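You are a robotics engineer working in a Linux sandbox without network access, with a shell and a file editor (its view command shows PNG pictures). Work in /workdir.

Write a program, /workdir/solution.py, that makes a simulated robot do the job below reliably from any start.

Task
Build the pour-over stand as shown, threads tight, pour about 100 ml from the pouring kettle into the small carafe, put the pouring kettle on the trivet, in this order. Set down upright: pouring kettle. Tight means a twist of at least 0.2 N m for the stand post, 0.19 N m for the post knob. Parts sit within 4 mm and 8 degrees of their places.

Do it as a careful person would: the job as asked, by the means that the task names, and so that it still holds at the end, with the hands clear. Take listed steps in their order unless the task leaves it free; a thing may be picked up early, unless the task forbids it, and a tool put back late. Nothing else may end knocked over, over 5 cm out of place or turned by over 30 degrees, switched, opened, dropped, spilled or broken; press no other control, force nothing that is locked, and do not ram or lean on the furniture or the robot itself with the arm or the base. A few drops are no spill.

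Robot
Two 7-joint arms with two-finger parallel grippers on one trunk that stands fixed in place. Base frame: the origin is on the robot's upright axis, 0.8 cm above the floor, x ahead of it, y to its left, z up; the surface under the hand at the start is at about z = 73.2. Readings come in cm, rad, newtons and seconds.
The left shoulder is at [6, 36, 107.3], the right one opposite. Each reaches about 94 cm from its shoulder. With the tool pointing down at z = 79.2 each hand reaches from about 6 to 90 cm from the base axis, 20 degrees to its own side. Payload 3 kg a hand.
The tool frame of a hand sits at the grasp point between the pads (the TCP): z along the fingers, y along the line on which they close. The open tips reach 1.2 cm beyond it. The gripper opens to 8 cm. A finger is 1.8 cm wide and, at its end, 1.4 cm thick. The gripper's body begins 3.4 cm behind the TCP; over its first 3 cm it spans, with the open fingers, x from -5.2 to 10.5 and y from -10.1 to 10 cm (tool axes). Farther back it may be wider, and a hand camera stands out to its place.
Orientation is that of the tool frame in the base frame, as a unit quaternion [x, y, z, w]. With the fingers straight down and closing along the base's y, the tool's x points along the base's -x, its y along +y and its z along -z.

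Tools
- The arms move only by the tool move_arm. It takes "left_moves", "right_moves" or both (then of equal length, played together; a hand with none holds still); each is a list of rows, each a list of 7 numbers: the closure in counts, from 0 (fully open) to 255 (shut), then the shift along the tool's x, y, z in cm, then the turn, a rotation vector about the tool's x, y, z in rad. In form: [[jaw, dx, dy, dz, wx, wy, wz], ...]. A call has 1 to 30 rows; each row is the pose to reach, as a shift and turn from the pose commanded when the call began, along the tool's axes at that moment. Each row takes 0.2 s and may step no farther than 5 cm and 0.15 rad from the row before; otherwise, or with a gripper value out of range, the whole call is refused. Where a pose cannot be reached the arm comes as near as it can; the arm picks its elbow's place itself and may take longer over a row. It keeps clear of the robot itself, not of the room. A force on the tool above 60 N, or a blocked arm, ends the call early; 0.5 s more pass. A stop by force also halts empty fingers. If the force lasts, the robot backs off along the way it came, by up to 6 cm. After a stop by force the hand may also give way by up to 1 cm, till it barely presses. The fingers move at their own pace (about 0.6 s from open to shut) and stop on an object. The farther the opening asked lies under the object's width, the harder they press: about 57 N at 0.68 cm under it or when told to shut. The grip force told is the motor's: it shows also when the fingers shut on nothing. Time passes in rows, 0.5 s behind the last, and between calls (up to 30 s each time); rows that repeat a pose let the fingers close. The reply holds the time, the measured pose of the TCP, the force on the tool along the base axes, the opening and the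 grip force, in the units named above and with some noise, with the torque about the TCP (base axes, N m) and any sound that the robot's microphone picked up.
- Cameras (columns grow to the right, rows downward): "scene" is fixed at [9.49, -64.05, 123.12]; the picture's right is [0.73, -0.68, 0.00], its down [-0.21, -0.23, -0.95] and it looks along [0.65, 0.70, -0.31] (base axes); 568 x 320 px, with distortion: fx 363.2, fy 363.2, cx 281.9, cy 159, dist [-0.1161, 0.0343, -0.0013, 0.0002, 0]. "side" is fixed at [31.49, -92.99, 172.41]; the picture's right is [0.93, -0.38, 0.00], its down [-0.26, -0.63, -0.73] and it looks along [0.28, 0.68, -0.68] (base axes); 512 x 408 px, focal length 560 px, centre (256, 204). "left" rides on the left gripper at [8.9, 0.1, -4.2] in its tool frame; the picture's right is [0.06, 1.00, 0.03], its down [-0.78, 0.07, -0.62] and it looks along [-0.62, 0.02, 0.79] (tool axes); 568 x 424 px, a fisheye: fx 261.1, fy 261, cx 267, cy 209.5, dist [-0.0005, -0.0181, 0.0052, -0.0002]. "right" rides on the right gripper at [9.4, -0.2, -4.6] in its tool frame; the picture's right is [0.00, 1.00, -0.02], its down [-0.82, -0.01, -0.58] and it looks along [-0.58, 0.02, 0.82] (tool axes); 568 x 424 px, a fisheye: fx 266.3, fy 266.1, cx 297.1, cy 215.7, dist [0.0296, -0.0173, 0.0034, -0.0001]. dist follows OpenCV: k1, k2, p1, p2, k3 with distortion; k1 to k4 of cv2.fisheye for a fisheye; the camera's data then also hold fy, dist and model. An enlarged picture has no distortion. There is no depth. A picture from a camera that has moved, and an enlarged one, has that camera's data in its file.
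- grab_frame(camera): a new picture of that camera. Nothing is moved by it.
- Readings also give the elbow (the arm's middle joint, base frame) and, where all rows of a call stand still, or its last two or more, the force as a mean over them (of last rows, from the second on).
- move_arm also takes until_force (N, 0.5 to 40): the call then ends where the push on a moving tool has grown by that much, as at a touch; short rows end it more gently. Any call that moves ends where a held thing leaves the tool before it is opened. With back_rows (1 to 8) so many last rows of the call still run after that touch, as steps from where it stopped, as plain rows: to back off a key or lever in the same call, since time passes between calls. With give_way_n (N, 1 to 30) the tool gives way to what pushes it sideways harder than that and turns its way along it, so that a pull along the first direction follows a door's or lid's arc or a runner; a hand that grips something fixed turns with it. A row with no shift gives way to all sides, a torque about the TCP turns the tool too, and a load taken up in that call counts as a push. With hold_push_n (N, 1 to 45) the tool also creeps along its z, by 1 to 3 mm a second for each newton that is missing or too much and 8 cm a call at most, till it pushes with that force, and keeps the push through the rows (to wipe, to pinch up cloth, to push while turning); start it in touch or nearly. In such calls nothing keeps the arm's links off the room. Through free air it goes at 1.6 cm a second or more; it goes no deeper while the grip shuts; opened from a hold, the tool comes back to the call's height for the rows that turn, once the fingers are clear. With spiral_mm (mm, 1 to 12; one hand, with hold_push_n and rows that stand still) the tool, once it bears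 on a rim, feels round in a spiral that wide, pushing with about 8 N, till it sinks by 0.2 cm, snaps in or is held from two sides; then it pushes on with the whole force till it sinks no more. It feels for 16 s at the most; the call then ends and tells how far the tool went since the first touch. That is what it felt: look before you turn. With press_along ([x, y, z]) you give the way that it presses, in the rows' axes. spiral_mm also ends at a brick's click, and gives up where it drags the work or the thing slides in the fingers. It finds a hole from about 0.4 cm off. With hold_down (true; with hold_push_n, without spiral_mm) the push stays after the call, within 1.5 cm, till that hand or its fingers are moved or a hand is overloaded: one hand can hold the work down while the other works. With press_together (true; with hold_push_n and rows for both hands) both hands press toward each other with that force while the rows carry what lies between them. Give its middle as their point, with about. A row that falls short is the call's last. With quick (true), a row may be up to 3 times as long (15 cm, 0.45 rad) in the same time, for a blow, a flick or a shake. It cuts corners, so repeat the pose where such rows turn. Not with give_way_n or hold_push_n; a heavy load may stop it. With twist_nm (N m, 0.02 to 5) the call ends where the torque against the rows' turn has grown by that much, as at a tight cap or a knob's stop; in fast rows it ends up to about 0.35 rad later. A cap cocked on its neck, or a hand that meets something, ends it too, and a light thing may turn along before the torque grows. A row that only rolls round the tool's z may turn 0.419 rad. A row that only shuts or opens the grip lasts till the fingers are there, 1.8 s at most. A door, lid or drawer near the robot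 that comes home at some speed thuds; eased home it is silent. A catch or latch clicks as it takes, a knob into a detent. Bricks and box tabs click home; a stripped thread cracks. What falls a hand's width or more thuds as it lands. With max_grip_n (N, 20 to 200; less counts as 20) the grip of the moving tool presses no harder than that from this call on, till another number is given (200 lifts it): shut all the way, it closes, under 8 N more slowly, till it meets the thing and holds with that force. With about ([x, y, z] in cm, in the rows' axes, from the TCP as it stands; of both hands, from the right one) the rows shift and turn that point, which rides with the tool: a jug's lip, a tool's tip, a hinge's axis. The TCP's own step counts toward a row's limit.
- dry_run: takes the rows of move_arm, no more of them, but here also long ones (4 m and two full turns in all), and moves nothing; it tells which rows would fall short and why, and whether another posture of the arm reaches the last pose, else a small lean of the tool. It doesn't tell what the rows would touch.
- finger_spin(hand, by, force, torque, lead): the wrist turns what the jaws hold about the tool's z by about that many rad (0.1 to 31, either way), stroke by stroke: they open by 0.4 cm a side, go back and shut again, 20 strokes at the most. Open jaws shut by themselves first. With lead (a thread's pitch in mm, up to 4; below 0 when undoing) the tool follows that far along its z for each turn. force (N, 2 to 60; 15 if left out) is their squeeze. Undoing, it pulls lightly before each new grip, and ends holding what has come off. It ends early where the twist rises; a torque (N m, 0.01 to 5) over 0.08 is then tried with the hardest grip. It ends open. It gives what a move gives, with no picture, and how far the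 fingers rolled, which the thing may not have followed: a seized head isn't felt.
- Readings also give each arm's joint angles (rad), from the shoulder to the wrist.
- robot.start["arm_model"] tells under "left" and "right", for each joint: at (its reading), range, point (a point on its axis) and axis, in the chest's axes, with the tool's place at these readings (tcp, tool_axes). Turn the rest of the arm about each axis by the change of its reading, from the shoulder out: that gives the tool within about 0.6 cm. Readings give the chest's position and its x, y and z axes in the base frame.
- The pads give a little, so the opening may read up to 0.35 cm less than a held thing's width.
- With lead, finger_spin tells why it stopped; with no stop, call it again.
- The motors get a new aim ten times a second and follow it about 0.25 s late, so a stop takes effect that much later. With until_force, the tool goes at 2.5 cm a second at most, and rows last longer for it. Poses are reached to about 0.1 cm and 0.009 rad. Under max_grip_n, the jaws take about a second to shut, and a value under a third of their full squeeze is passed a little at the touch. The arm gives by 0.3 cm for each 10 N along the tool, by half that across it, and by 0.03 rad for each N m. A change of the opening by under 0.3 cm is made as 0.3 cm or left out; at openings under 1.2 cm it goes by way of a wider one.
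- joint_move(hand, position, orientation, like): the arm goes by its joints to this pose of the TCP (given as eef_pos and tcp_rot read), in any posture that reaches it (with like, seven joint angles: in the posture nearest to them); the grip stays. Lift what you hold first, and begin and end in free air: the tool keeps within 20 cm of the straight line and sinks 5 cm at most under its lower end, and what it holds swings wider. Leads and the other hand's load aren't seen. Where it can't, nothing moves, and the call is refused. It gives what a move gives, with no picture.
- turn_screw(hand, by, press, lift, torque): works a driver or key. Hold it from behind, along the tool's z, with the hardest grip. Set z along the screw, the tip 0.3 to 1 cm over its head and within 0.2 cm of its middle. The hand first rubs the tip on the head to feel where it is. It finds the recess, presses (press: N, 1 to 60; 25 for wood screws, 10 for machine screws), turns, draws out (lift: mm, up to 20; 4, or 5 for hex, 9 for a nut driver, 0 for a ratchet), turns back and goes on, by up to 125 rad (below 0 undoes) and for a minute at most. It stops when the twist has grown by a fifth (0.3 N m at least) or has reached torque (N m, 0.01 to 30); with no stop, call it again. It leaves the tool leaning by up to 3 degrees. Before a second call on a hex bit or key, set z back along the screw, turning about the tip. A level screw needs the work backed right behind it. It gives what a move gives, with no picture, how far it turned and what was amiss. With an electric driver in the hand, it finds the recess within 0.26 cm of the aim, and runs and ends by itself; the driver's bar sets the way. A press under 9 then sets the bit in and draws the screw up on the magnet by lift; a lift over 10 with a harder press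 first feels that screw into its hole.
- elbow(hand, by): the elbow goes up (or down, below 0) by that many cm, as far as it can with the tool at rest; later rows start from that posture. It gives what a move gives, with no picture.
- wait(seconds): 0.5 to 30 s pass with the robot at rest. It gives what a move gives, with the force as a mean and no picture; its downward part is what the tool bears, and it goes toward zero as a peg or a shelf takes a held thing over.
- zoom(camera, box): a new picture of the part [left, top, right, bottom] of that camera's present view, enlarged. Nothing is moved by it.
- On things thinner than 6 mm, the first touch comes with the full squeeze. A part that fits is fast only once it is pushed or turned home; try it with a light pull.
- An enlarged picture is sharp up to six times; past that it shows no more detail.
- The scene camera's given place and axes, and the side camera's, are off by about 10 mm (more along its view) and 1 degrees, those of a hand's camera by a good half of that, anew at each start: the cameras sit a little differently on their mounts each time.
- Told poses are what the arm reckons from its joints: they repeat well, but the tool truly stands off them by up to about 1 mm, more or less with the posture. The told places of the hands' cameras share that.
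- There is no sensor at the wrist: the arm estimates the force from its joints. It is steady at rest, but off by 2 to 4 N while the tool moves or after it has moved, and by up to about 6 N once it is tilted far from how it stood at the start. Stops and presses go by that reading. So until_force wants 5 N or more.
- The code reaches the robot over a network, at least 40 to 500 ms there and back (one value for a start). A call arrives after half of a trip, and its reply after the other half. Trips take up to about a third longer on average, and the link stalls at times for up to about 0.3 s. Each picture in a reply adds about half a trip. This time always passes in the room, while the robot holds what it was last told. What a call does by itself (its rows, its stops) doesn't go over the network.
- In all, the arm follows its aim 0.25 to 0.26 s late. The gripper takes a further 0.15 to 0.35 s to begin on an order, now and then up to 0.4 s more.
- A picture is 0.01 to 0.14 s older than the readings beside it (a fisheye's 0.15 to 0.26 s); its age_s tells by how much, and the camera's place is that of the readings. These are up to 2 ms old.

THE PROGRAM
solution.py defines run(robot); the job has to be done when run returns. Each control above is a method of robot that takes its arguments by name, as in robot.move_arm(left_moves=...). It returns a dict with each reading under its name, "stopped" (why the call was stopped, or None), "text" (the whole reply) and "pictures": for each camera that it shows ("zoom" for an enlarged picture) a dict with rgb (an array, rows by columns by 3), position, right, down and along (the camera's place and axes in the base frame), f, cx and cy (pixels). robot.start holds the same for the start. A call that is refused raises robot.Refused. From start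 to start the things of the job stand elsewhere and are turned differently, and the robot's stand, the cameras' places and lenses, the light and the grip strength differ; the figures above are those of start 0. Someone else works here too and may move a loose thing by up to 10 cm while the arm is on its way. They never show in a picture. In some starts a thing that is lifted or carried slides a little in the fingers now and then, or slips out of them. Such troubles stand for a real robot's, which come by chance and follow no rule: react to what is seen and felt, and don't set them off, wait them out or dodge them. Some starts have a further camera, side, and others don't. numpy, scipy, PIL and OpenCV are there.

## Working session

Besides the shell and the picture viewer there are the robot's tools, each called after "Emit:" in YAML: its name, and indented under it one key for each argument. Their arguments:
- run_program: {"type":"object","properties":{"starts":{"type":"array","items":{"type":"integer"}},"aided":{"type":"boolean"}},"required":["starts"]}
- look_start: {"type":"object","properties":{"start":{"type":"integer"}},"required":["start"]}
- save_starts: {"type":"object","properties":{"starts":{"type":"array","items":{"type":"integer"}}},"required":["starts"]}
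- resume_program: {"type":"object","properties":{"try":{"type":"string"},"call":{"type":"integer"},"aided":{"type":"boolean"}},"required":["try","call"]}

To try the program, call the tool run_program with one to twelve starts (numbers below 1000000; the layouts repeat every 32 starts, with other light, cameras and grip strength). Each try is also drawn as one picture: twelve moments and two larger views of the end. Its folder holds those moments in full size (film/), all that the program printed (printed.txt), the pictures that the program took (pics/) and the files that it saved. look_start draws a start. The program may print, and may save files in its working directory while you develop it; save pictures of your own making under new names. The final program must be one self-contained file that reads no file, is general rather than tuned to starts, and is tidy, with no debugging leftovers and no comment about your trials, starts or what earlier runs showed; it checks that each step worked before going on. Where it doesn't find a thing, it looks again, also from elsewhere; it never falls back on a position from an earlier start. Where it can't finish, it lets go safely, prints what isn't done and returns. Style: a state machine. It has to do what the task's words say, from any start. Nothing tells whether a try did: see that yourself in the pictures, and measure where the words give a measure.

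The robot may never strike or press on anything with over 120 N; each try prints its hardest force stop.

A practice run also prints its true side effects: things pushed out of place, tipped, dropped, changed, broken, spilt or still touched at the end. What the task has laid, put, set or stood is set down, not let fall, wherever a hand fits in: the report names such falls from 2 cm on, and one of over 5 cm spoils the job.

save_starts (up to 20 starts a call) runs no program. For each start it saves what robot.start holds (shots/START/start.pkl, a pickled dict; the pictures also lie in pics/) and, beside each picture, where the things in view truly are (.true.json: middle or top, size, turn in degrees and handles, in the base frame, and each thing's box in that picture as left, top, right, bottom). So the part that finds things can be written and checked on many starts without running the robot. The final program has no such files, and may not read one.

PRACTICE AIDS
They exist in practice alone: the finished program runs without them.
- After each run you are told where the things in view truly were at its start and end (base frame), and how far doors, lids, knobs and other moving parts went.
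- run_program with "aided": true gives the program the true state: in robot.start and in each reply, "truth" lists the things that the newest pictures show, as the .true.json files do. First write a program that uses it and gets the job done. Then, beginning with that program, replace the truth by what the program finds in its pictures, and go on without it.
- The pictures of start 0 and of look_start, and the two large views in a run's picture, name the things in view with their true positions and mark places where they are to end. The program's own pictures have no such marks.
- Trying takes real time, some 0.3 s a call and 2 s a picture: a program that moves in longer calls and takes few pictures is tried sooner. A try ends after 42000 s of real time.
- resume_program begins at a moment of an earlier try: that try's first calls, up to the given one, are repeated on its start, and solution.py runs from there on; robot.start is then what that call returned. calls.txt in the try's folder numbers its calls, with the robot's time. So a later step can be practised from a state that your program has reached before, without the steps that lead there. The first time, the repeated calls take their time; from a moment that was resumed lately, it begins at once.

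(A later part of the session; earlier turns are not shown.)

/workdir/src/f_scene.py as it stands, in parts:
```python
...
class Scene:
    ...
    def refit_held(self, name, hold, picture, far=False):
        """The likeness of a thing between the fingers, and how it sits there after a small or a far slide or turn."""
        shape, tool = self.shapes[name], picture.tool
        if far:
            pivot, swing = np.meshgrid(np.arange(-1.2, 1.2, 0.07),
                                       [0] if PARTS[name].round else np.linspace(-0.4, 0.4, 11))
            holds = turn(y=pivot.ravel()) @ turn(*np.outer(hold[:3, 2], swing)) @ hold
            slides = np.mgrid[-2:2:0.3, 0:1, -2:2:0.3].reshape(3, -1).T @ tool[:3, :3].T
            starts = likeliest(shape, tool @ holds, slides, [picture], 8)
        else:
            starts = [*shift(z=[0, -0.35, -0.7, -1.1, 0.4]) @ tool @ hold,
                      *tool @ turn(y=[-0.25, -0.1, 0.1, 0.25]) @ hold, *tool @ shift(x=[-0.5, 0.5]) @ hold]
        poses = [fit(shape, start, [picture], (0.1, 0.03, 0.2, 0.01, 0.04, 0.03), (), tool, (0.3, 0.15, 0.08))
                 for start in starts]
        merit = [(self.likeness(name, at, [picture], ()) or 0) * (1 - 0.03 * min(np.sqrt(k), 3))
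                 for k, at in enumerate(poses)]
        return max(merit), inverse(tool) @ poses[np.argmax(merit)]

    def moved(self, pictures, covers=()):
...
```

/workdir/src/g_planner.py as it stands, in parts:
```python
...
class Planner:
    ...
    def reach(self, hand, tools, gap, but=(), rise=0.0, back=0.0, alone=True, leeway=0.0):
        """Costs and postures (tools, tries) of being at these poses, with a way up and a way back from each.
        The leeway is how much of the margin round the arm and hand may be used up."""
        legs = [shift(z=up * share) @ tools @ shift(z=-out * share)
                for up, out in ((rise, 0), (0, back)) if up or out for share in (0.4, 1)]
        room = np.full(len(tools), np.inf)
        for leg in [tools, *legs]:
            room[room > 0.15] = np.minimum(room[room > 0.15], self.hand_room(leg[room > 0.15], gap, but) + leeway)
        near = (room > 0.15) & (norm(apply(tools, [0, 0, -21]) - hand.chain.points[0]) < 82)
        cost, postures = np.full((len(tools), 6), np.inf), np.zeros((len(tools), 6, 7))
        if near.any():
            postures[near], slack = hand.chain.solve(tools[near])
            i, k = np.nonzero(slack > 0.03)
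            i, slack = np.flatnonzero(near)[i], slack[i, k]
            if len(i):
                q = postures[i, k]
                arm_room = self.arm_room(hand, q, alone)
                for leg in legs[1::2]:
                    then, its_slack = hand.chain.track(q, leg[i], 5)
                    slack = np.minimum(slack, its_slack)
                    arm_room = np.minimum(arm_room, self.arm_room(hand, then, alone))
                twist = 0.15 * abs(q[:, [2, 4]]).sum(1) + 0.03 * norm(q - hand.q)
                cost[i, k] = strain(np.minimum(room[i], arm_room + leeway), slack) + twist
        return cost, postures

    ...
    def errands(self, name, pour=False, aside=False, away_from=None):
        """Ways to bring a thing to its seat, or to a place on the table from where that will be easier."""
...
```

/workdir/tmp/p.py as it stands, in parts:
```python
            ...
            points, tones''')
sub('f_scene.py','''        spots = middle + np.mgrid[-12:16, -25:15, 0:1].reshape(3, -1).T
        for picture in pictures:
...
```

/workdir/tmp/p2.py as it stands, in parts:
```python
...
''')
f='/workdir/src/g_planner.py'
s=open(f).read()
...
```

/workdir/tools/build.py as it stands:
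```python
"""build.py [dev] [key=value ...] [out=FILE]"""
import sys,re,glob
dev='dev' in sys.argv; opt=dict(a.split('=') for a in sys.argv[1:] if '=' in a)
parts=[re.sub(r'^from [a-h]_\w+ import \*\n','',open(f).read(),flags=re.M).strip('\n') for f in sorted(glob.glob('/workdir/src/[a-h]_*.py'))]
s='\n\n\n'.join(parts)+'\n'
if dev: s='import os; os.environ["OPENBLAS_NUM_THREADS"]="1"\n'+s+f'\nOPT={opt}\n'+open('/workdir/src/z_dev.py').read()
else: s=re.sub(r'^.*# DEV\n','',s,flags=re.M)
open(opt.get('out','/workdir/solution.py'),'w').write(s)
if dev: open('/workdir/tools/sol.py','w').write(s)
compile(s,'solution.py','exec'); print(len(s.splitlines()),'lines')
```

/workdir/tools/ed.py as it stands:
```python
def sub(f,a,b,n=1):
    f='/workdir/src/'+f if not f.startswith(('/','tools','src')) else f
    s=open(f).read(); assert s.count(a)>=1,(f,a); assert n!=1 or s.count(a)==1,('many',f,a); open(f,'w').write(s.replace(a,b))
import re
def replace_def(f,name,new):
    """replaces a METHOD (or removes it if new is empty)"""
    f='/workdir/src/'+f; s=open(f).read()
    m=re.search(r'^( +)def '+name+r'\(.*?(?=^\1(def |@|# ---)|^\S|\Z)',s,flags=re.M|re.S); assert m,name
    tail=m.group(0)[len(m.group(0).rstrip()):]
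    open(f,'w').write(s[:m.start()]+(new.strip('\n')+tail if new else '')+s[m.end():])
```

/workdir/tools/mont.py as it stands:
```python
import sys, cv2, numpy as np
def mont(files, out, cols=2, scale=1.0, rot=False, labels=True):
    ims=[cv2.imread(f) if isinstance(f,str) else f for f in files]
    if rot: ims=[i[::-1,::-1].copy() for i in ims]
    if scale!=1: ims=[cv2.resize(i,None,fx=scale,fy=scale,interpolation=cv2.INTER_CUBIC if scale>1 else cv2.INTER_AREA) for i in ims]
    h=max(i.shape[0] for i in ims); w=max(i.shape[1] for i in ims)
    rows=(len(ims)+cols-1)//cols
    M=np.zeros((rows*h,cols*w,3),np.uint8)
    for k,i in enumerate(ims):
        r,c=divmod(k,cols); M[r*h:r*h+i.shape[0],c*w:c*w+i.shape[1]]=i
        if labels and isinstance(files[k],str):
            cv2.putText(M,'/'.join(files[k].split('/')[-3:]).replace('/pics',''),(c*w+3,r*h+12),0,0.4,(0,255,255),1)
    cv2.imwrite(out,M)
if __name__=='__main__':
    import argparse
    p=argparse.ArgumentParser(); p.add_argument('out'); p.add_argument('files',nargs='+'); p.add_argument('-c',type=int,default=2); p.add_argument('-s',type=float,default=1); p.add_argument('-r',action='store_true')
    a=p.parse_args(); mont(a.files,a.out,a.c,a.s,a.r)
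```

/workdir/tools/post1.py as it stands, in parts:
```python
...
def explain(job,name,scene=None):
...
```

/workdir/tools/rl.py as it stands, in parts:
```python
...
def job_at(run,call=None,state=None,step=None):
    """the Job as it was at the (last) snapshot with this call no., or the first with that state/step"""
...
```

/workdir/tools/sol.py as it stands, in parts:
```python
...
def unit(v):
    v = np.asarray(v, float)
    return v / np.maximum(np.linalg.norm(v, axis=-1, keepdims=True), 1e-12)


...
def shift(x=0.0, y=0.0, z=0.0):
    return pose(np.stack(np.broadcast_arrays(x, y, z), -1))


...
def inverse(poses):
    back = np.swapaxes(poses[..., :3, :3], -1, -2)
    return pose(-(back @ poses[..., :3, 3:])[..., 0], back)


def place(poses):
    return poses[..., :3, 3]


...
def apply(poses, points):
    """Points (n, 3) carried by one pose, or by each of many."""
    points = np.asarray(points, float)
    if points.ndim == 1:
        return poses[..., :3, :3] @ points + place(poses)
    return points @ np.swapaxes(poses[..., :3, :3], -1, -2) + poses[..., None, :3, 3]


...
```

```bash
cd /workdir; cp -r src tmp/src_075; grep -n -B4 "dripper has been" runs/075_start22/log.txt | cut -c1-170; awk '/^PICK \[.carafe/{f=1} /^PLAN \[.post/{f=0} f' runs/075_start57/log.txt | tail -n 62 | cut -c1-150
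```

```text
71-    around p41 dripper like=0.36
72-    around p42 post like=0.73
73-    around p42 knob like=0.77
74-    around p43 knob like=0.13
75:Trouble in PICK: the dripper has been moved
--
87-    around p47 dripper like=0.36
88-    around p48 post like=0.72
89-    around p48 knob like=0.5
90-    around p49 knob like=0.1
91:Trouble in PICK: the dripper has been moved
    hold p55 carafe by=[-0.   -0.   -0.03] rot=[-0.   -0.6  -0.04] like=1.9 err=[0.12 0.02 0.33]
CARRY ['carafe'] left  call 136 t 227.7 cpu 45 cost 0.9
AIM ['carafe'] left  call 138 t 230.1 cpu 45 cost 0.9
    hold p56 carafe by=[ 0.01 -0.   -0.  ] rot=[-0.01 -0.04 -0.08] like=1.86 err=[ 0.11 -0.    0.3 ]
    measure p59 base by=[-0.01  0.02  0.  ] like=1.51 err=[ 0.11 -0.01 -0.12]
    hold p60 carafe by=[-0.   -0.    0.01] rot=[ 0.   -0.14 -0.  ] like=1.89 err=[0.05 0.05 0.31]
    aim p60 miss=[-0.05  0.1 ]
    hold p61 carafe by=[ 0. -0. -0.] rot=[-0.02 -0.01 -0.2 ] like=1.9 err=[ 0.09 -0.01  0.3 ]
    aim p61 miss=[-0.01 -0.08]
    hold p62 carafe by=[ 0. -0. -0.] rot=[-0.    0.01 -0.02] like=1.9 err=[ 0.12 -0.02  0.25]
    aim p62 miss=[-0.08  0.01]
SEAT ['carafe'] left  call 148 t 237.0 cpu 47 cost 0.9
    hold p63 carafe by=[ 0. -0. -0.] rot=[ 0.    0.08 -0.01] like=1.86 err=[0.07 0.04 0.36]
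    seat p63 high=0.65
    spiral p63 high=0.61
Trouble in SEAT: the carafe did not come to rest in its place
RECOVER ['carafe'] left  call 151 t 258.1 cpu 47 cost 0.9
SEARCH ['carafe'] left  call 152 t 260.2 cpu 47 cost 0.9
PLAN ['carafe'] left  call 152 t 260.2 cpu 47 cost 0.9
    hold p64 carafe by=[-0.    0.   -0.04] rot=[ 0.   -0.51  0.03] like=1.9 err=[ 0.14 -0.01  0.31]
CARRY ['carafe'] left  call 153 t 260.2 cpu 47 cost 0.9
AIM ['carafe'] left  call 155 t 262.6 cpu 47 cost 0.9
    hold p65 carafe by=[ 0.  0. -0.] rot=[-0.01 -0.07 -0.08] like=1.91 err=[ 0.05 -0.03  0.29]
    measure p67 base by=[0.03 0.   0.  ] like=1.51 err=[ 0.14 -0.   -0.12]
    hold p68 carafe by=[-0.  0. -0.] rot=[ 0.   -0.07  0.02] like=1.9 err=[ 0.11 -0.05  0.31]
    aim p68 miss=[ 0.02 -0.  ]
SEAT ['carafe'] left  call 160 t 265.9 cpu 48 cost 0.9
    hold p69 carafe by=[-0. -0. -0.] rot=[-0.01 -0.06 -0.06] like=1.89 err=[0.05 0.02 0.34]
    seat p69 high=0.63
    spiral p69 high=0.58
Trouble in SEAT: the carafe did not come to rest in its place
RECOVER ['carafe'] left  call 163 t 287.5 cpu 49 cost 0.9
SEARCH ['carafe'] left via call 164 t 289.6 cpu 49 cost 0.9
PLAN ['carafe'] left via call 164 t 289.6 cpu 49 cost 0.9
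    hold p70 carafe by=[-0.01  0.   -0.03] rot=[ 0.   -0.12  0.06] like=1.9 err=[ 0.2  -0.03  0.25]
CARRY ['carafe'] left via call 165 t 289.6 cpu 49 cost 0.9
AIM ['carafe'] left via call 168 t 295.2 cpu 50 cost 1.0
    hold p71 carafe by=[ 0. -0.  0.] rot=[-0.    0.02 -0.04] like=1.85 err=[0.07 0.12 0.31]
    hold p72 carafe by=[ 0. -0. -0.] rot=[-0.   -0.01 -0.04] like=1.84 err=[0.08 0.04 0.22]
    aim p72 miss=[-0.01 -0.02]
SEAT ['carafe'] left via call 171 t 298.0 cpu 50 cost 1.0
    hold p73 carafe by=[ 0. -0.  0.] rot=[-0.   -0.01 -0.02] like=1.87 err=[0.12 0.05 0.28]
    seat p73 high=0.47
RELEASE ['carafe'] left via call 174 t 304.0 cpu 51 cost 1.0
PLAN ['carafe'] left via call 176 t 308.9 cpu 51 cost 1.0
PICK ['carafe'] right  call 176 t 308.9 cpu 53 cost 2.1
    measure p74 carafe by=[ 0.01 -0.29  0.  ] like=1.83 err=[ 0.1  -0.13 -0.19]
    measure p75 carafe by=[-0.01  0.03  0.  ] like=1.81 err=[ 0.09 -0.1  -0.19]
LIFT ['carafe'] right  call 189 t 335.9 cpu 54 cost 2.1
    hold p76 carafe by=[-0.01  0.   -0.09] rot=[-0.07  0.16  0.17] like=1.93 err=[ 0.09 -0.01 -0.08]
CARRY ['carafe'] right  call 191 t 338.3 cpu 54 cost 2.1
AIM ['carafe'] right  call 194 t 342.7 cpu 54 cost 0.8
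    hold p77 carafe by=[-0.    0.   -0.01] rot=[-0.06  0.01  0.15] like=1.89 err=[ 0.13 -0.09 -0.08]
    measure p78 base by=[-0.06 -0.07 -0.  ] like=1.48 err=[ 0.08 -0.07 -0.12]
    hold p79 carafe by=[-0. -0. -0.] rot=[ 0.05  0.03 -0.12] like=1.87 err=[ 0.14 -0.06 -0.18]
    aim p79 miss=[-0.02 -0.05]
SEAT ['carafe'] right  call 198 t 345.8 cpu 55 cost 0.8
    seat p79 high=0.17
RELEASE ['carafe'] right  call 199 t 350.4 cpu 55 cost 0.8
CHECK ['carafe'] right  call 201 t 354.7 cpu 55 cost 0.8
    measure p80 base by=[-0.05 -0.04 -0.  ] like=1.44 err=[ 0.03 -0.12 -0.12]
    check p80 carafe off=[-0.02 -0.04  0.09] rot=[ 0.16 -0.23 -0.  ] like=1.77 err=[-0.03 -0.06 -0.2 ]
```

```bash
cd /workdir; awk '/^PICK \[.carafe/{f=1} /^PLAN \[.post/{f=0} f' runs/075_start57/log.txt | grep -A14 "^LIFT" | grep "carafe" | sed -n 8,22p | cut -c1-150; cd tools; python why.py 075:22:41:dripper 075:22:43:knob 075:22:42:post; cp ../tmp/a.png ../tmp/b.png; python rl.py 075:57 48,49,63 3 .75;  python -c "
import cv2,numpy as np
a,b=cv2.imread('../tmp/b.png'),cv2.imread('../tmp/a.png'); w=max(a.shape[1],b.shape[1])
cv2.imwrite('../tmp/a.png',np.vstack([np.pad(i,((0,0),(0,w-i.shape[1]),(0,0))) for i in (a,b)]))"
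```

```text
    measure p44 carafe by=[0.04 0.03 0.  ] like=1.59 err=[ 0.04 -0.04 -0.19]
    measure p45 carafe by=[0.15 0.1  0.  ] like=1.35 err=[ 0.19  0.05 -0.19]
LIFT ['carafe'] left  call 116 t 189.6 cpu 43 cost 3.8
    hold p46 carafe by=[ 0.32 -0.   -0.3 ] rot=[ 0.01 -0.27  0.1 ] like=1.77 err=[0.1  0.03 0.24]
CARRY ['carafe'] left  call 118 t 192.0 cpu 43 cost 3.8
AIM ['carafe'] left  call 121 t 197.1 cpu 43 cost 0.9
    hold p47 carafe by=[ 0.02 -0.   -0.01] rot=[ 0.01 -0.31  0.05] like=1.85 err=[ 0.11 -0.04  0.24]
    hold p51 carafe by=[ 0.02 -0.   -0.  ] rot=[ 0.02 -0.16  0.15] like=1.84 err=[0.06 0.   0.29]
    hold p52 carafe by=[ 0.02 -0.   -0.01] rot=[-0.   -0.03 -0.03] like=1.83 err=[ 0.11 -0.01  0.25]
    hold p53 carafe by=[ 0.01 -0.   -0.  ] rot=[-0.   -0.05 -0.05] like=1.82 err=[0.12 0.   0.25]
SEAT ['carafe'] left  call 131 t 204.1 cpu 45 cost 0.9
    hold p54 carafe by=[ 0.01 -0.   -0.  ] rot=[-0.   -0.28 -0.06] like=1.85 err=[0.07 0.05 0.34]
LIFT ['carafe'] right  call 189 t 335.9 cpu 54 cost 2.1
    hold p76 carafe by=[-0.01  0.   -0.09] rot=[-0.07  0.16  0.17] like=1.93 err=[ 0.09 -0.01 -0.08]
CARRY ['carafe'] right  call 191 t 338.3 cpu 54 cost 2.1
075:22:41:dripper [0.26 1.  ] table None {5: array([4.62, 0.23, 0.49], dtype=float32)}
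075:22:43:knob [0.12 1.  ] table None {1: array([3.78, 0.16, 0.33], dtype=float32)}
075:22:42:post [0.47 1.  ] table None {3: array([4.01, 0.29, 0.4 ], dtype=float32), 4: array([4.26, 0.25, 0.57], dtype=float32)}
```

View /workdir/tmp/a.png

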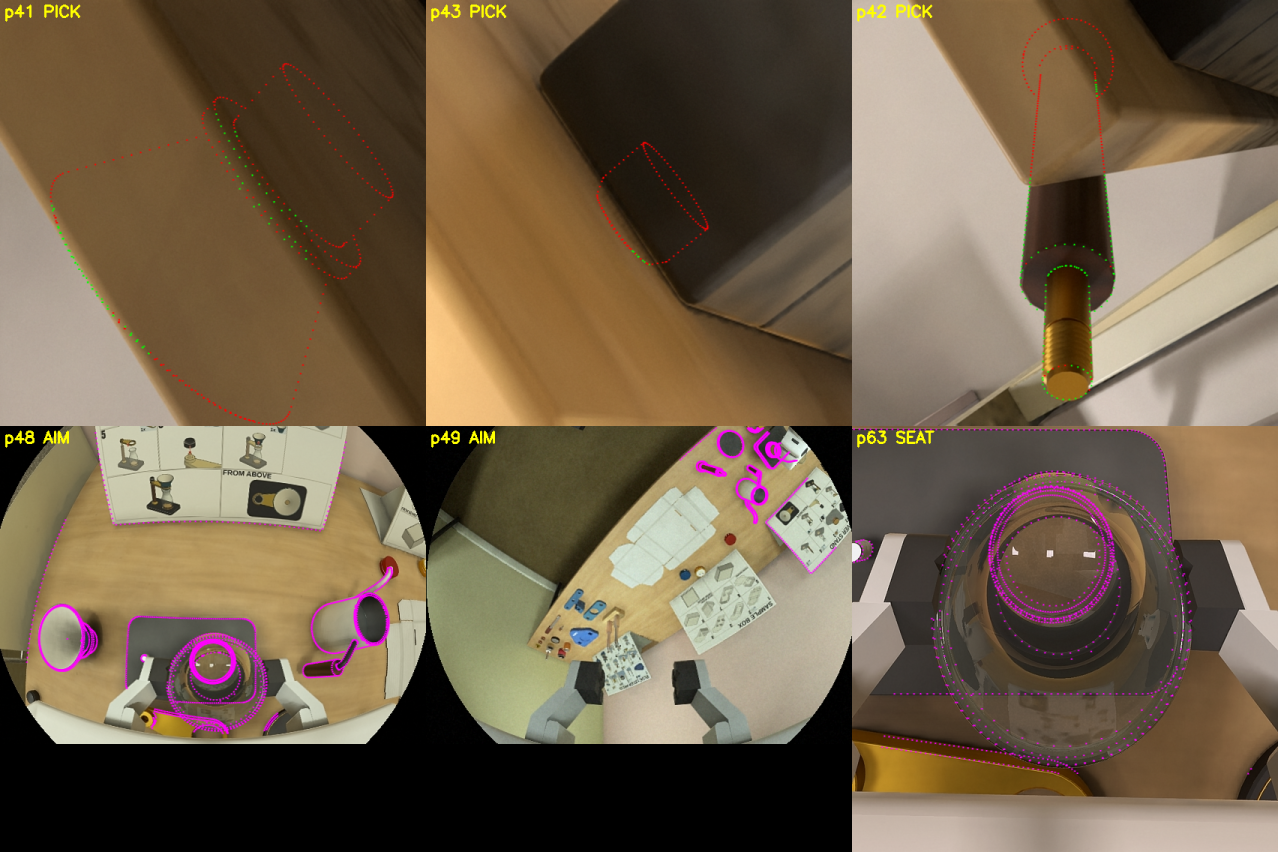

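```bash
cd /workdir; PYTHONPATH=tools python - <<'E'
from ed import sub
sub('g_planner.py','''        cost, postures = np.full((len(tools), 6), np.inf)''','''        near &= apply(tools, place(hand.camera.mount))[:, 2] > self.scene.table + 1.5
        cost, postures = np.full((len(tools), 6), np.inf)''')
sub('f_scene.py','''        return max(merit), inverse(tool) @ poses[np.argmax(merit)]
''','''        seen = inverse(tool) @ poses[np.argmax(merit)]
        if name == "carafe" and unit(place(picture.camera.mount)) @ hold[:3, 2] > 0.9:
            seen = seen @ shift(z=(inverse(seen) @ hold)[2, 3])  # seen from its end, glass doesn't show its distance
        return max(merit), seen
''')
E
python tools/build.py dev bad=9; cd tools; python sim.py 22 3 > ../tmp/sim_c.txt; cat ../tmp/sim_c.txt;  python - <<'E'
from post1 import *
for r in ('075:22','075:54'):
    job=job_at(r,state='PLAN',step='post'); explain(job,'post'); print([(e.cost.round(1),place(e.grasp)) for e in job.planner.errands('post')])
E
nohup python sim.py $(seq 180 379) > ../tmp/sim_d.txt 2>&1 &
```

```text
2265 lines
22 cork:R1.9 cara:R1.6 post:L_v(7)9.1 post:R1.6 bras:R1.6 knob:R2.4 stop6.1@90/3/-30 drip:R1.7 kett:R4.6 view1.4 | swing 127 cpu 28
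3 drip:Lv(7)9.9 cork:L2.8 cara:L1.6 post:L_2.1 bras:L1.6 knob:L2.1 stop2.7@135/27/0 drip:L1.7 kett:L3.9 view0.9 | swing 118 cpu 29
post room pose [13.17 -6.13  1.99] [-0.82  0.56 -0.07] n 1176 at 12 1.3 lift 12 back 11 liked 11
 taking [1.69  inf] [5 0]
   0 0 1 [ 0.   0.  14.9] z [ 0.82 -0.56  0.07] x [0.09 0.25 0.96] 1.8
   0 0 2 [ 0.   0.  14.9] z [ 0.82 -0.56  0.07] x [0.23 0.45 0.87] 1.7
   0 0 3 [ 0.   0.  14.9] z [ 0.82 -0.56  0.07] x [0.36 0.61 0.71] 1.7
   0 0 4 [ 0.   0.  14.9] z [ 0.82 -0.56  0.07] x [0.46 0.73 0.5 ] 1.7
   0 0 5 [ 0.   0.  14.9] z [ 0.82 -0.56  0.07] x [0.53 0.81 0.26] 2.6
[(np.float64(8.7), array([ 0. ,  0. , 14.9]))]
post room pose [13.15 -6.07  1.76] [-0.82  0.56 -0.05] n 1176 at 12 1.34 lift 12 back 11 liked 11
 taking [1.66  inf] [6 0]
   0 0 1 [ 0.   0.  14.9] z [ 0.82 -0.56  0.05] x [0.1  0.24 0.96] 1.8
   0 0 2 [ 0.   0.  14.9] z [ 0.82 -0.56  0.05] x [0.24 0.44 0.86] 1.7
   0 0 3 [ 0.   0.  14.9] z [ 0.82 -0.56  0.05] x [0.37 0.6  0.71] 1.7
   0 0 4 [ 0.   0.  14.9] z [ 0.82 -0.56  0.05] x [0.47 0.73 0.5 ] 1.7
   0 0 5 [ 0.   0.  14.9] z [ 0.82 -0.56  0.05] x [0.53 0.8  0.26] 2.7
   0 0 18 [ 0.   0.  14.9] z [ 0.82 -0.56  0.05] x [-0.57 -0.82 -0.  ] 1.9
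[(np.float64(8.8), array([ 0. ,  0. , 14.9]))]
```

```bash
cd /workdir && ps aux | grep -v grep | grep -i "sim.py" | head; wc -l tmp/sim_d.txt; grep "TROUBLE\|CRASH\|\[" tmp/sim_d.txt | cut -c1-220 | head -40
```

```text
0 tmp/sim_d.txt
```

```bash
cd /workdir && wc -l src/* && cat src/h_job.py
```

```text
      0 src/__pycache__
    109 src/a_geometry.py
    131 src/b_shapes.py
    114 src/c_things.py
    366 src/d_vision.py
    213 src/e_kinematics.py
    267 src/f_scene.py
    401 src/g_planner.py
    599 src/h_job.py
     69 src/x_explore.py
     25 src/x_head.py
     69 src/z_dev.py
   2363 totalwc: src/__pycache__: Is a directory
```

```bash
cd /workdir && sed -n 1,330p src/h_job.py
```

```text
from g_planner import *


# ---------------------------------------------------------------- the job

WANTED_ML, ML_PER_RAD, FIRST_TILT = 100.0, 660.0, 0.1
AROUND = np.r_[np.eye(3), -np.eye(3)]
TIGHT_NM, SNUG_NM = 0.25, 0.38
MOST_TROUBLES, MOST_ERRANDS = 7, 16
STEPS = {"cork pad": "lay the cork pad in the base", "carafe": "stand the carafe on the pad",
         "post": "screw the post onto the base", "brass arm": "put the brass arm on the post",
         "knob": "screw the knob onto the post", "dripper": "set the dripper in the ring",
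         "water": "pour 100 ml into the carafe", "kettle": "put the kettle on the trivet"}


State = Enum("State", "CALIBRATE SURVEY SEARCH PLAN PICK PULL LIFT CARRY AIM SEAT SCREW POUR RELEASE CHECK "
                      "RECOVER LET_GO PARK END")


class Job:
    """The state machine. Each state has a method of its name, which does its work and gives the next state."""

    def __init__(self, robot):
        self.robot, self.scene = robot, Scene()
        self.hands = [Hand(robot, "left"), Hand(robot, "right")]
        self.hands[1].other, self.hands[0].other = self.hands
        self.planner = Planner(self.scene, self.hands)
        self.state, self.todo, self.lost = State.CALIBRATE, list(STEPS), []
        self.troubles = self.errands = self.misses = self.doubts = self.screwed = 0
        self.name, self.hand, self.width = self.todo[0], self.hands[0], 8.0
        self.grasp = self.posture = self.stops = self.goal = self.origin = self.taken_at = None
        self.finger_pictures, self.empty, self.tilt, self.poured = [], None, FIRST_TILT, 0.0

    def run(self):
        while self.state is not State.END:
            self.state = self.advance()
        for step in self.todo:
            print("Not done:", STEPS[step])
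        if not self.todo:
            print(f"All done; the carafe holds about {self.poured:.0f} ml.")

    def advance(self):
        try:
            return getattr(self, self.state.name.lower())()
        except (Trouble, self.robot.Refused) as trouble:
            print(f"Trouble in {self.state.name}: {trouble}")
            self.troubles += 1
            self.lost += [name for name in getattr(trouble, "lost", ()) if name not in self.lost]
            if self.state in (State.LET_GO, State.PARK):
                return State(self.state.value + 1)
            return State.RECOVER if self.troubles <= MOST_TROUBLES else State.LET_GO

    @property
    def part(self):
        return PARTS.get(self.name, STUD)

    @property
    def opening(self):
        return min(self.width + self.part.play, 8)

    @property
    def to_go(self):
        """About how far the thread has yet to be turned."""
        return 2 * np.pi * self.part.thread / THREAD_LEAD - self.screwed

    @property
    def helper(self):
        return self.hand.other

    # ------------------------------------------------------------ states

    def calibrate(self):
        """Finds how the cameras sit on the hands, and the base, the table and the leaflet from above."""
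        self.finger_pictures, pictures = [], []
        for hand in self.hands:
            if self.troubles:
                hand.glide([pose(6 * heading(2.4 * self.troubles)) @ hand.tool], 0.5)
            own = []
            for opening, sides in ((2, [0]), (8, [-5.3, 5.3])):
                hand.grip(opening)
                hand.stay(2)
                for y in sides:
                    own.append(hand.look(apply(hand.tool, [(1, y - 3.5, -3.6), (1, y + 3.5, -3.6), (1, y, 2.2)])))
            rough_mount(own)
            calibrate(own)
            self.finger_pictures += own
            pictures.append(hand.look())
        self.scene.find_room(pictures, 0.9 - 0.04 * self.troubles)
        self.troubles = 0
        return State.SURVEY

    def survey(self):
        """Looks at both sides of the base from two places each, and finds every thing of the job."""
        scene, pictures = self.scene, []
        for hand in self.hands:
            left = scene.poses["room"][:3, 1]
            target, eyes = place(scene.poses["base"]) + left * 14 * hand.outward, []
            self.make_way(hand)
            for _ in range(2):
                self.face(hand, target, [48], [58, 72], eyes, scene.poses)
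                pictures += [hand.look(apply(pose(target) @ all_round(8), [30, 0, 3])), hand.look(self.outline("base"))]
                eyes.append(pictures[-1].eye)
        scene.poses["base"] = scene.roughly("base", scene.poses["base"] @ all_round(2), pictures[1::2], 0.8)
        for _ in range(2):
            base = max(scene.poses["base"] @ all_round(2),
                       key=lambda at: scene.likeness("base", at, pictures[1::2], ()) or 0)
            scene.poses["base"] = calibrate(self.finger_pictures, scene.shapes["base"], base, pictures[1::2])
        scene.refit_room(pictures[::2])
        self.lost = scene.search(LOOSE, pictures[::2], place(scene.poses["base"]), 44)
        scene.note_clutter(pictures[::2])
        return State.SEARCH

    def search(self):
        """Looks for the first lost thing from more and more places, and for others that it may have pushed away."""
        scene, pictures = self.scene, []
        if not self.lost:
            return State.PLAN
        name, free = self.lost[0], [hand for hand in self.hands if not hand.held]
        for look in range(6):
            target = place(scene.poses["base"]) + scene.poses["room"][:3, 1] * (-18 if name in LOOSE[:2] else 18)
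            if name in scene.poses and look < 4:
                target = apply(scene.poses[name], scene.shapes[name].middle)
            hand = min(free, key=lambda hand: norm(hand.chain.points[0] - target))
            self.make_way(hand)
            hand.grip(8)
            eyes = [picture.eye for picture in pictures]
            self.face(hand, target, [40, 52], [45, 60, 75], eyes, scene.poses)
            pictures.append(hand.look(target + AROUND * norm(place(hand.tool) - target) * (0.55 + 0.03 * look)))
            if look:
                doubted = self.lost + (scene.moved(pictures[-3:]) if look > 1 else [])
                names = [each for each in ["base", *LOOSE] if each in doubted]
                missing = scene.search(names, pictures[-3:], target, 20 + 5 * look, 1.19 - 0.04 * look)
                self.lost = [each for each in self.lost if each in missing]
            if name not in self.lost:
                return State.SEARCH
        raise Trouble(f"the {name} was not found")

    def plan(self):
        if not self.todo:
            return State.PARK
        if self.hand.held:
            self.measure_hold()
            return State.CARRY
        self.name = "kettle" if self.todo[0] == "water" else self.todo[0]
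        may_be_done = not self.part.thread and self.todo[0] != "water" and self.doubts < 2
        if self.name in self.scene.built or (may_be_done and self.scene.is_seated(self.name)):
            return State.CHECK
        self.errands, self.doubts = self.errands + 1, 0
        if self.errands > MOST_ERRANDS:
            raise Trouble(f"moving things about does not bring the {self.name} to its place")
        errand = self.planner.next_errand(self.name, self.todo[0] == "water")
        self.name, self.hand, self.grasp, self.width, self.posture, self.stops = errand[1:]
        return State.PICK

    def pick(self):
        hand, name, part, scene = self.hand, self.name, self.part, self.scene
        self.make_way(hand)
        hand.grip(self.opening)
        self.travel(hand, [self.posture], back=BACK_OFF)
        self.check_surroundings(hand)
        hand.way_out = hand.tool
        for distances in ([BACK_OFF - 1.5, 3.5], [0.0]):
            self.measure(hand, name)
            tool = scene.poses[name] @ self.grasp
            way = tool @ shift(z=np.negative(distances))
            if hand.follow(way, 0.12, until_force=8) and apart(hand.tool, way[-1])[0] > 0.3:
                raise Trouble(f"the hand met something on its way to the {name}", name)
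        if part.thread and scene.is_seated(name):
            return State.SCREW
        hand.grip(0, part.grip)
        if self.dropped():
            raise Trouble(f"the fingers missed the {name}", name)
        if name == "base":
            return State.PULL
        astray, self.origin = place(inverse(hand.tool) @ tool), scene.poses.pop(name)
        hand.held, hand.hold = name, shift(y=-astray[1]) @ inverse(hand.tool) @ self.origin
        return State.LIFT

    def pull(self):
        """Slides the base by its stud to where the arms reach better."""
        hand, poses = self.hand, self.scene.poses
        hold = inverse(hand.tool) @ poses["base"]
        hand.follow([self.stops[0] @ inverse(hold)], 0.06, until_force=15)
        poses["base"] = frame([*place(hand.tool @ hold)[:2], self.scene.table], UP, (hand.tool @ hold)[:3, 0])
        hand.way_out = hand.tool @ shift(z=-BACK_OFF)
        self.measure(hand, "base")
        return State.RELEASE

    def lift(self):
        """Raises the thing a little, and sets it back for another grasp if it sags in the fingers."""
        hand, name, self.taken_at = self.hand, self.name, self.hand.tool
        hand.way_out = shift(z=2 if name == "kettle" else LIFT) @ hand.tool
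        self.withdraw(hand)
        if self.measure_hold() > (0.2 if self.part.round else 0.07) and (name == "kettle" or self.troubles < 3):
            self.set_back()
            raise Trouble(f"the {name} sags in the fingers")
        return State.CARRY

    def carry(self):
        hand, name, pour = self.hand, self.name, self.todo[0] == "water" and self.stops is None
        self.make_way(hand)
        goals = self.planner.goals(name, pour) if self.stops is None else self.stops
        grasp = inverse(hand.hold)
        if name == "kettle":
            at = self.pose_of(name)
            cost, _, goal, way = self.planner.level_ways(hand, hand.q[None], at[None], grasp[None], goals, pour)
            if not np.isfinite(cost):
                if apart(hand.tool, self.taken_at)[0] < LIFT:
                    self.set_back()
                raise Trouble("no way was found to carry the kettle")
            hand.glide(way, 0.4)
            self.goal = goals[goal]
        else:
            cost, postures = self.planner.handle(hand, name, goals, grasp[None], self.stops is None, leeway=0.45)
            tool = self.travel(hand, self.planner.ranked(hand, cost, postures),
                               up=rise_over(name) if self.stops is None else LIFT)
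            self.goal = goals[np.argmin(np.sum(apart(goals, tool @ hand.hold), 0))]
        return State.POUR if pour else State.AIM

    def aim(self):
        """Brings the held thing to just over its place, by sight."""
        hand, name, part, scene = self.hand, self.name, self.part, self.scene
        if self.measure_hold() > 0.12:
            raise Trouble(f"the {name} has turned in the fingers")
        self.check_surroundings(hand)
        if self.stops is None:
            marks = {"trivet": ["trivet"], "post": ["base", "post"], "brass arm": ["base", "brass arm"]}
            on_parent = inverse(scene.poses[part.parent]) @ self.goal
            self.measure(hand, *marks.get(part.parent, ["base"]))
            self.goal = scene.poses[part.parent] @ on_parent
        if name == "post":
            self.goal = pose(heading(2.4 * self.misses) * 0.11 * np.sqrt(self.misses)) @ self.goal
        hand.way_out = hand.tool
        for height in (1.3, 1.1, 0.9):
            hand.glide([shift(z=part.entry + height) @ self.goal @ inverse(hand.hold)], 0.1)
            if self.measure_hold() > 0.12:
                raise Trouble(f"the {name} has turned in the fingers")
            dev("aim", miss=self.off_goal()[:2])  # DEV
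            if norm(self.off_goal()[:2]) < (0.06 if self.stops is None and name != "kettle" else 0.25):
                break
        return State.SEAT

    def seat(self):
        """Lowers the held thing till it bears, and feels for the hole if it stays high."""
        hand, name, part = self.hand, self.name, self.part
        into_hole, halfway = self.stops is None and name != "kettle", min(0.45 * part.entry, 0.5)
        for _ in range(1 if into_hole else 2):
            if self.off_goal()[2] > 0.35:
                hand.follow([shift(z=-0.7 - self.off_goal()[2]) @ hand.tool], 0.035, until_force=6)
        if self.dropped() or abs(self.off_goal()[2]) > halfway:
            self.measure_hold()
        high = self.off_goal()[2]
        dev("seat", high=high)  # DEV
        if into_hole and high > (0.1 if name == "knob" else halfway):
            felt = hand.press_down(8, 3, spiral_mm=4)
            # the feeling has tilted or dragged the stand
            if part.thread and norm(aside := self.off_goal() * [1, 1, 0]) > 0.5:
                hand.follow([pose(-aside) @ hand.tool], 0.035)
            high = self.off_goal()[2] - 0.15 * ("sank" in (felt or ""))
            dev("spiral", high=high, found=felt)  # DEV
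        highest = halfway + (0.1 if part.thread else 0.15 + 0.1 * self.misses) if into_hole else 1.2
        if self.dropped() or not -0.6 < high < highest:
            self.misses += into_hole
            if into_hole and part.thread:
                hand.follow([hand.tool @ turn(z=-0.5)], 0.5)  # frees a thread that may have caught
            raise Trouble(f"the {name} did not come to rest in its place")
        if into_hole and name == "dripper":
            self.centre_ring()
        self.scene.poses[name], self.screwed = self.goal, 0.0
        return State.SCREW if into_hole and part.thread else State.RELEASE

    def screw(self):
        """Screws the post or the knob tight. For the knob, the other hand bars the brass arm from turning along."""
        hand, helper, name, scene = self.hand, self.helper, self.name, self.scene
        spot = place(self.pose_of(name)) + UP * self.part.grasps[0, 2, 3]
        on_axis = frame(spot, -UP, hand.tool[:3, 0])
        hand.held, hand.way_out, self.lost = None, on_axis @ shift(z=-BACK_OFF), ["base", name]
        far, angle = apart(hand.tool, on_axis)
        dev("axis", far=far, angle=angle)  # DEV
        if far > 0.2 or angle > 0.035:
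            hand.grip(self.opening)
            for height in (1.0, 0.0):
                hand.glide([shift(z=height) @ on_axis], 0.1)
        self.measure(hand, "base")
        if name == "knob":
            helper.grip(0, 20)
            tool = self.travel(helper, self.planner.ranked(helper, *self.planner.backstops(helper)), back=BACK_OFF)
            helper.way_out, on_base = helper.tool, inverse(scene.poses["base"]) @ tool
        vain, tight, yaw = 0, False, yaw_of(scene.poses["base"])
        while not tight:
            if vain > 8:
                raise Trouble(f"the {name} does not get tight")
            if name == "knob" and apart(helper.tool, scene.poses["base"] @ on_base)[0] > 0.12:
                helper.glide([scene.poses["base"] @ on_base], 0.12)
            hand.grip(0)
            if self.dropped():
                raise Trouble(f"the fingers missed the {name}")
            torque, push = np.interp(vain, [2, 6], [SNUG_NM, TIGHT_NM]), np.interp(vain, [2, 6], [16, 8])
            to_go, top = self.to_go, hand.tool[2, 3]
            # a tight post may take the base along
            most = max(to_go - 2.1, 0.22) if name == "post" and to_go > 0.3 else STROKE
            yaw = yaw_of(scene.poses["base"]) if to_go > 2 else yaw
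            tight = self.stroke(np.clip(STROKE - hand.wound(), 0.1, min(most, STROKE)), torque, push, yaw)
            turned = to_go - self.to_go
            dev("stroke", turned=turned, dz=top - hand.tool[2, 3], off=place(hand.tool) - spot, force=hand.reading("force"), gap=hand.gap)  # DEV
            vain = vain + (most > 1.2) if turned < 1.2 or self.to_go < -2 * STROKE else 0
            spot[2] -= np.clip(top - hand.tool[2, 3], 0, turned * THREAD_LEAD / (2 * np.pi))
            if norm((axis := place(scene.seat(name))[:2]) - spot[:2]) > 0.35:
                spot[:2] = axis
            if tight and name == "knob":
                self.square_arm()
            hand.grip(self.width + 2)
            hand.roll(0 if tight else -hand.wound(), 0.4, 0.08 * push)  # the push has left the arm's aim below the hand
            hand.glide([frame(spot, -UP, hand.tool[:3, 0])], 0.2)
        dev("screw", to_go=self.to_go, vain=vain)  # DEV
        self.lost = []
        return State.RELEASE

    def release(self):
        hand = self.hand
        hand.grip(self.opening)
        hand.held, hand.way_out = None, hand.tool @ shift(z=-BACK_OFF)
        if self.stops is None:
            self.scene.add_to_stand(self.name)
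        self.withdraw(self.helper)
        self.withdraw(hand)
        return State.CHECK if self.stops is None else State.PLAN

    def check(self):
        """Sees that the thing sits in its place."""
```

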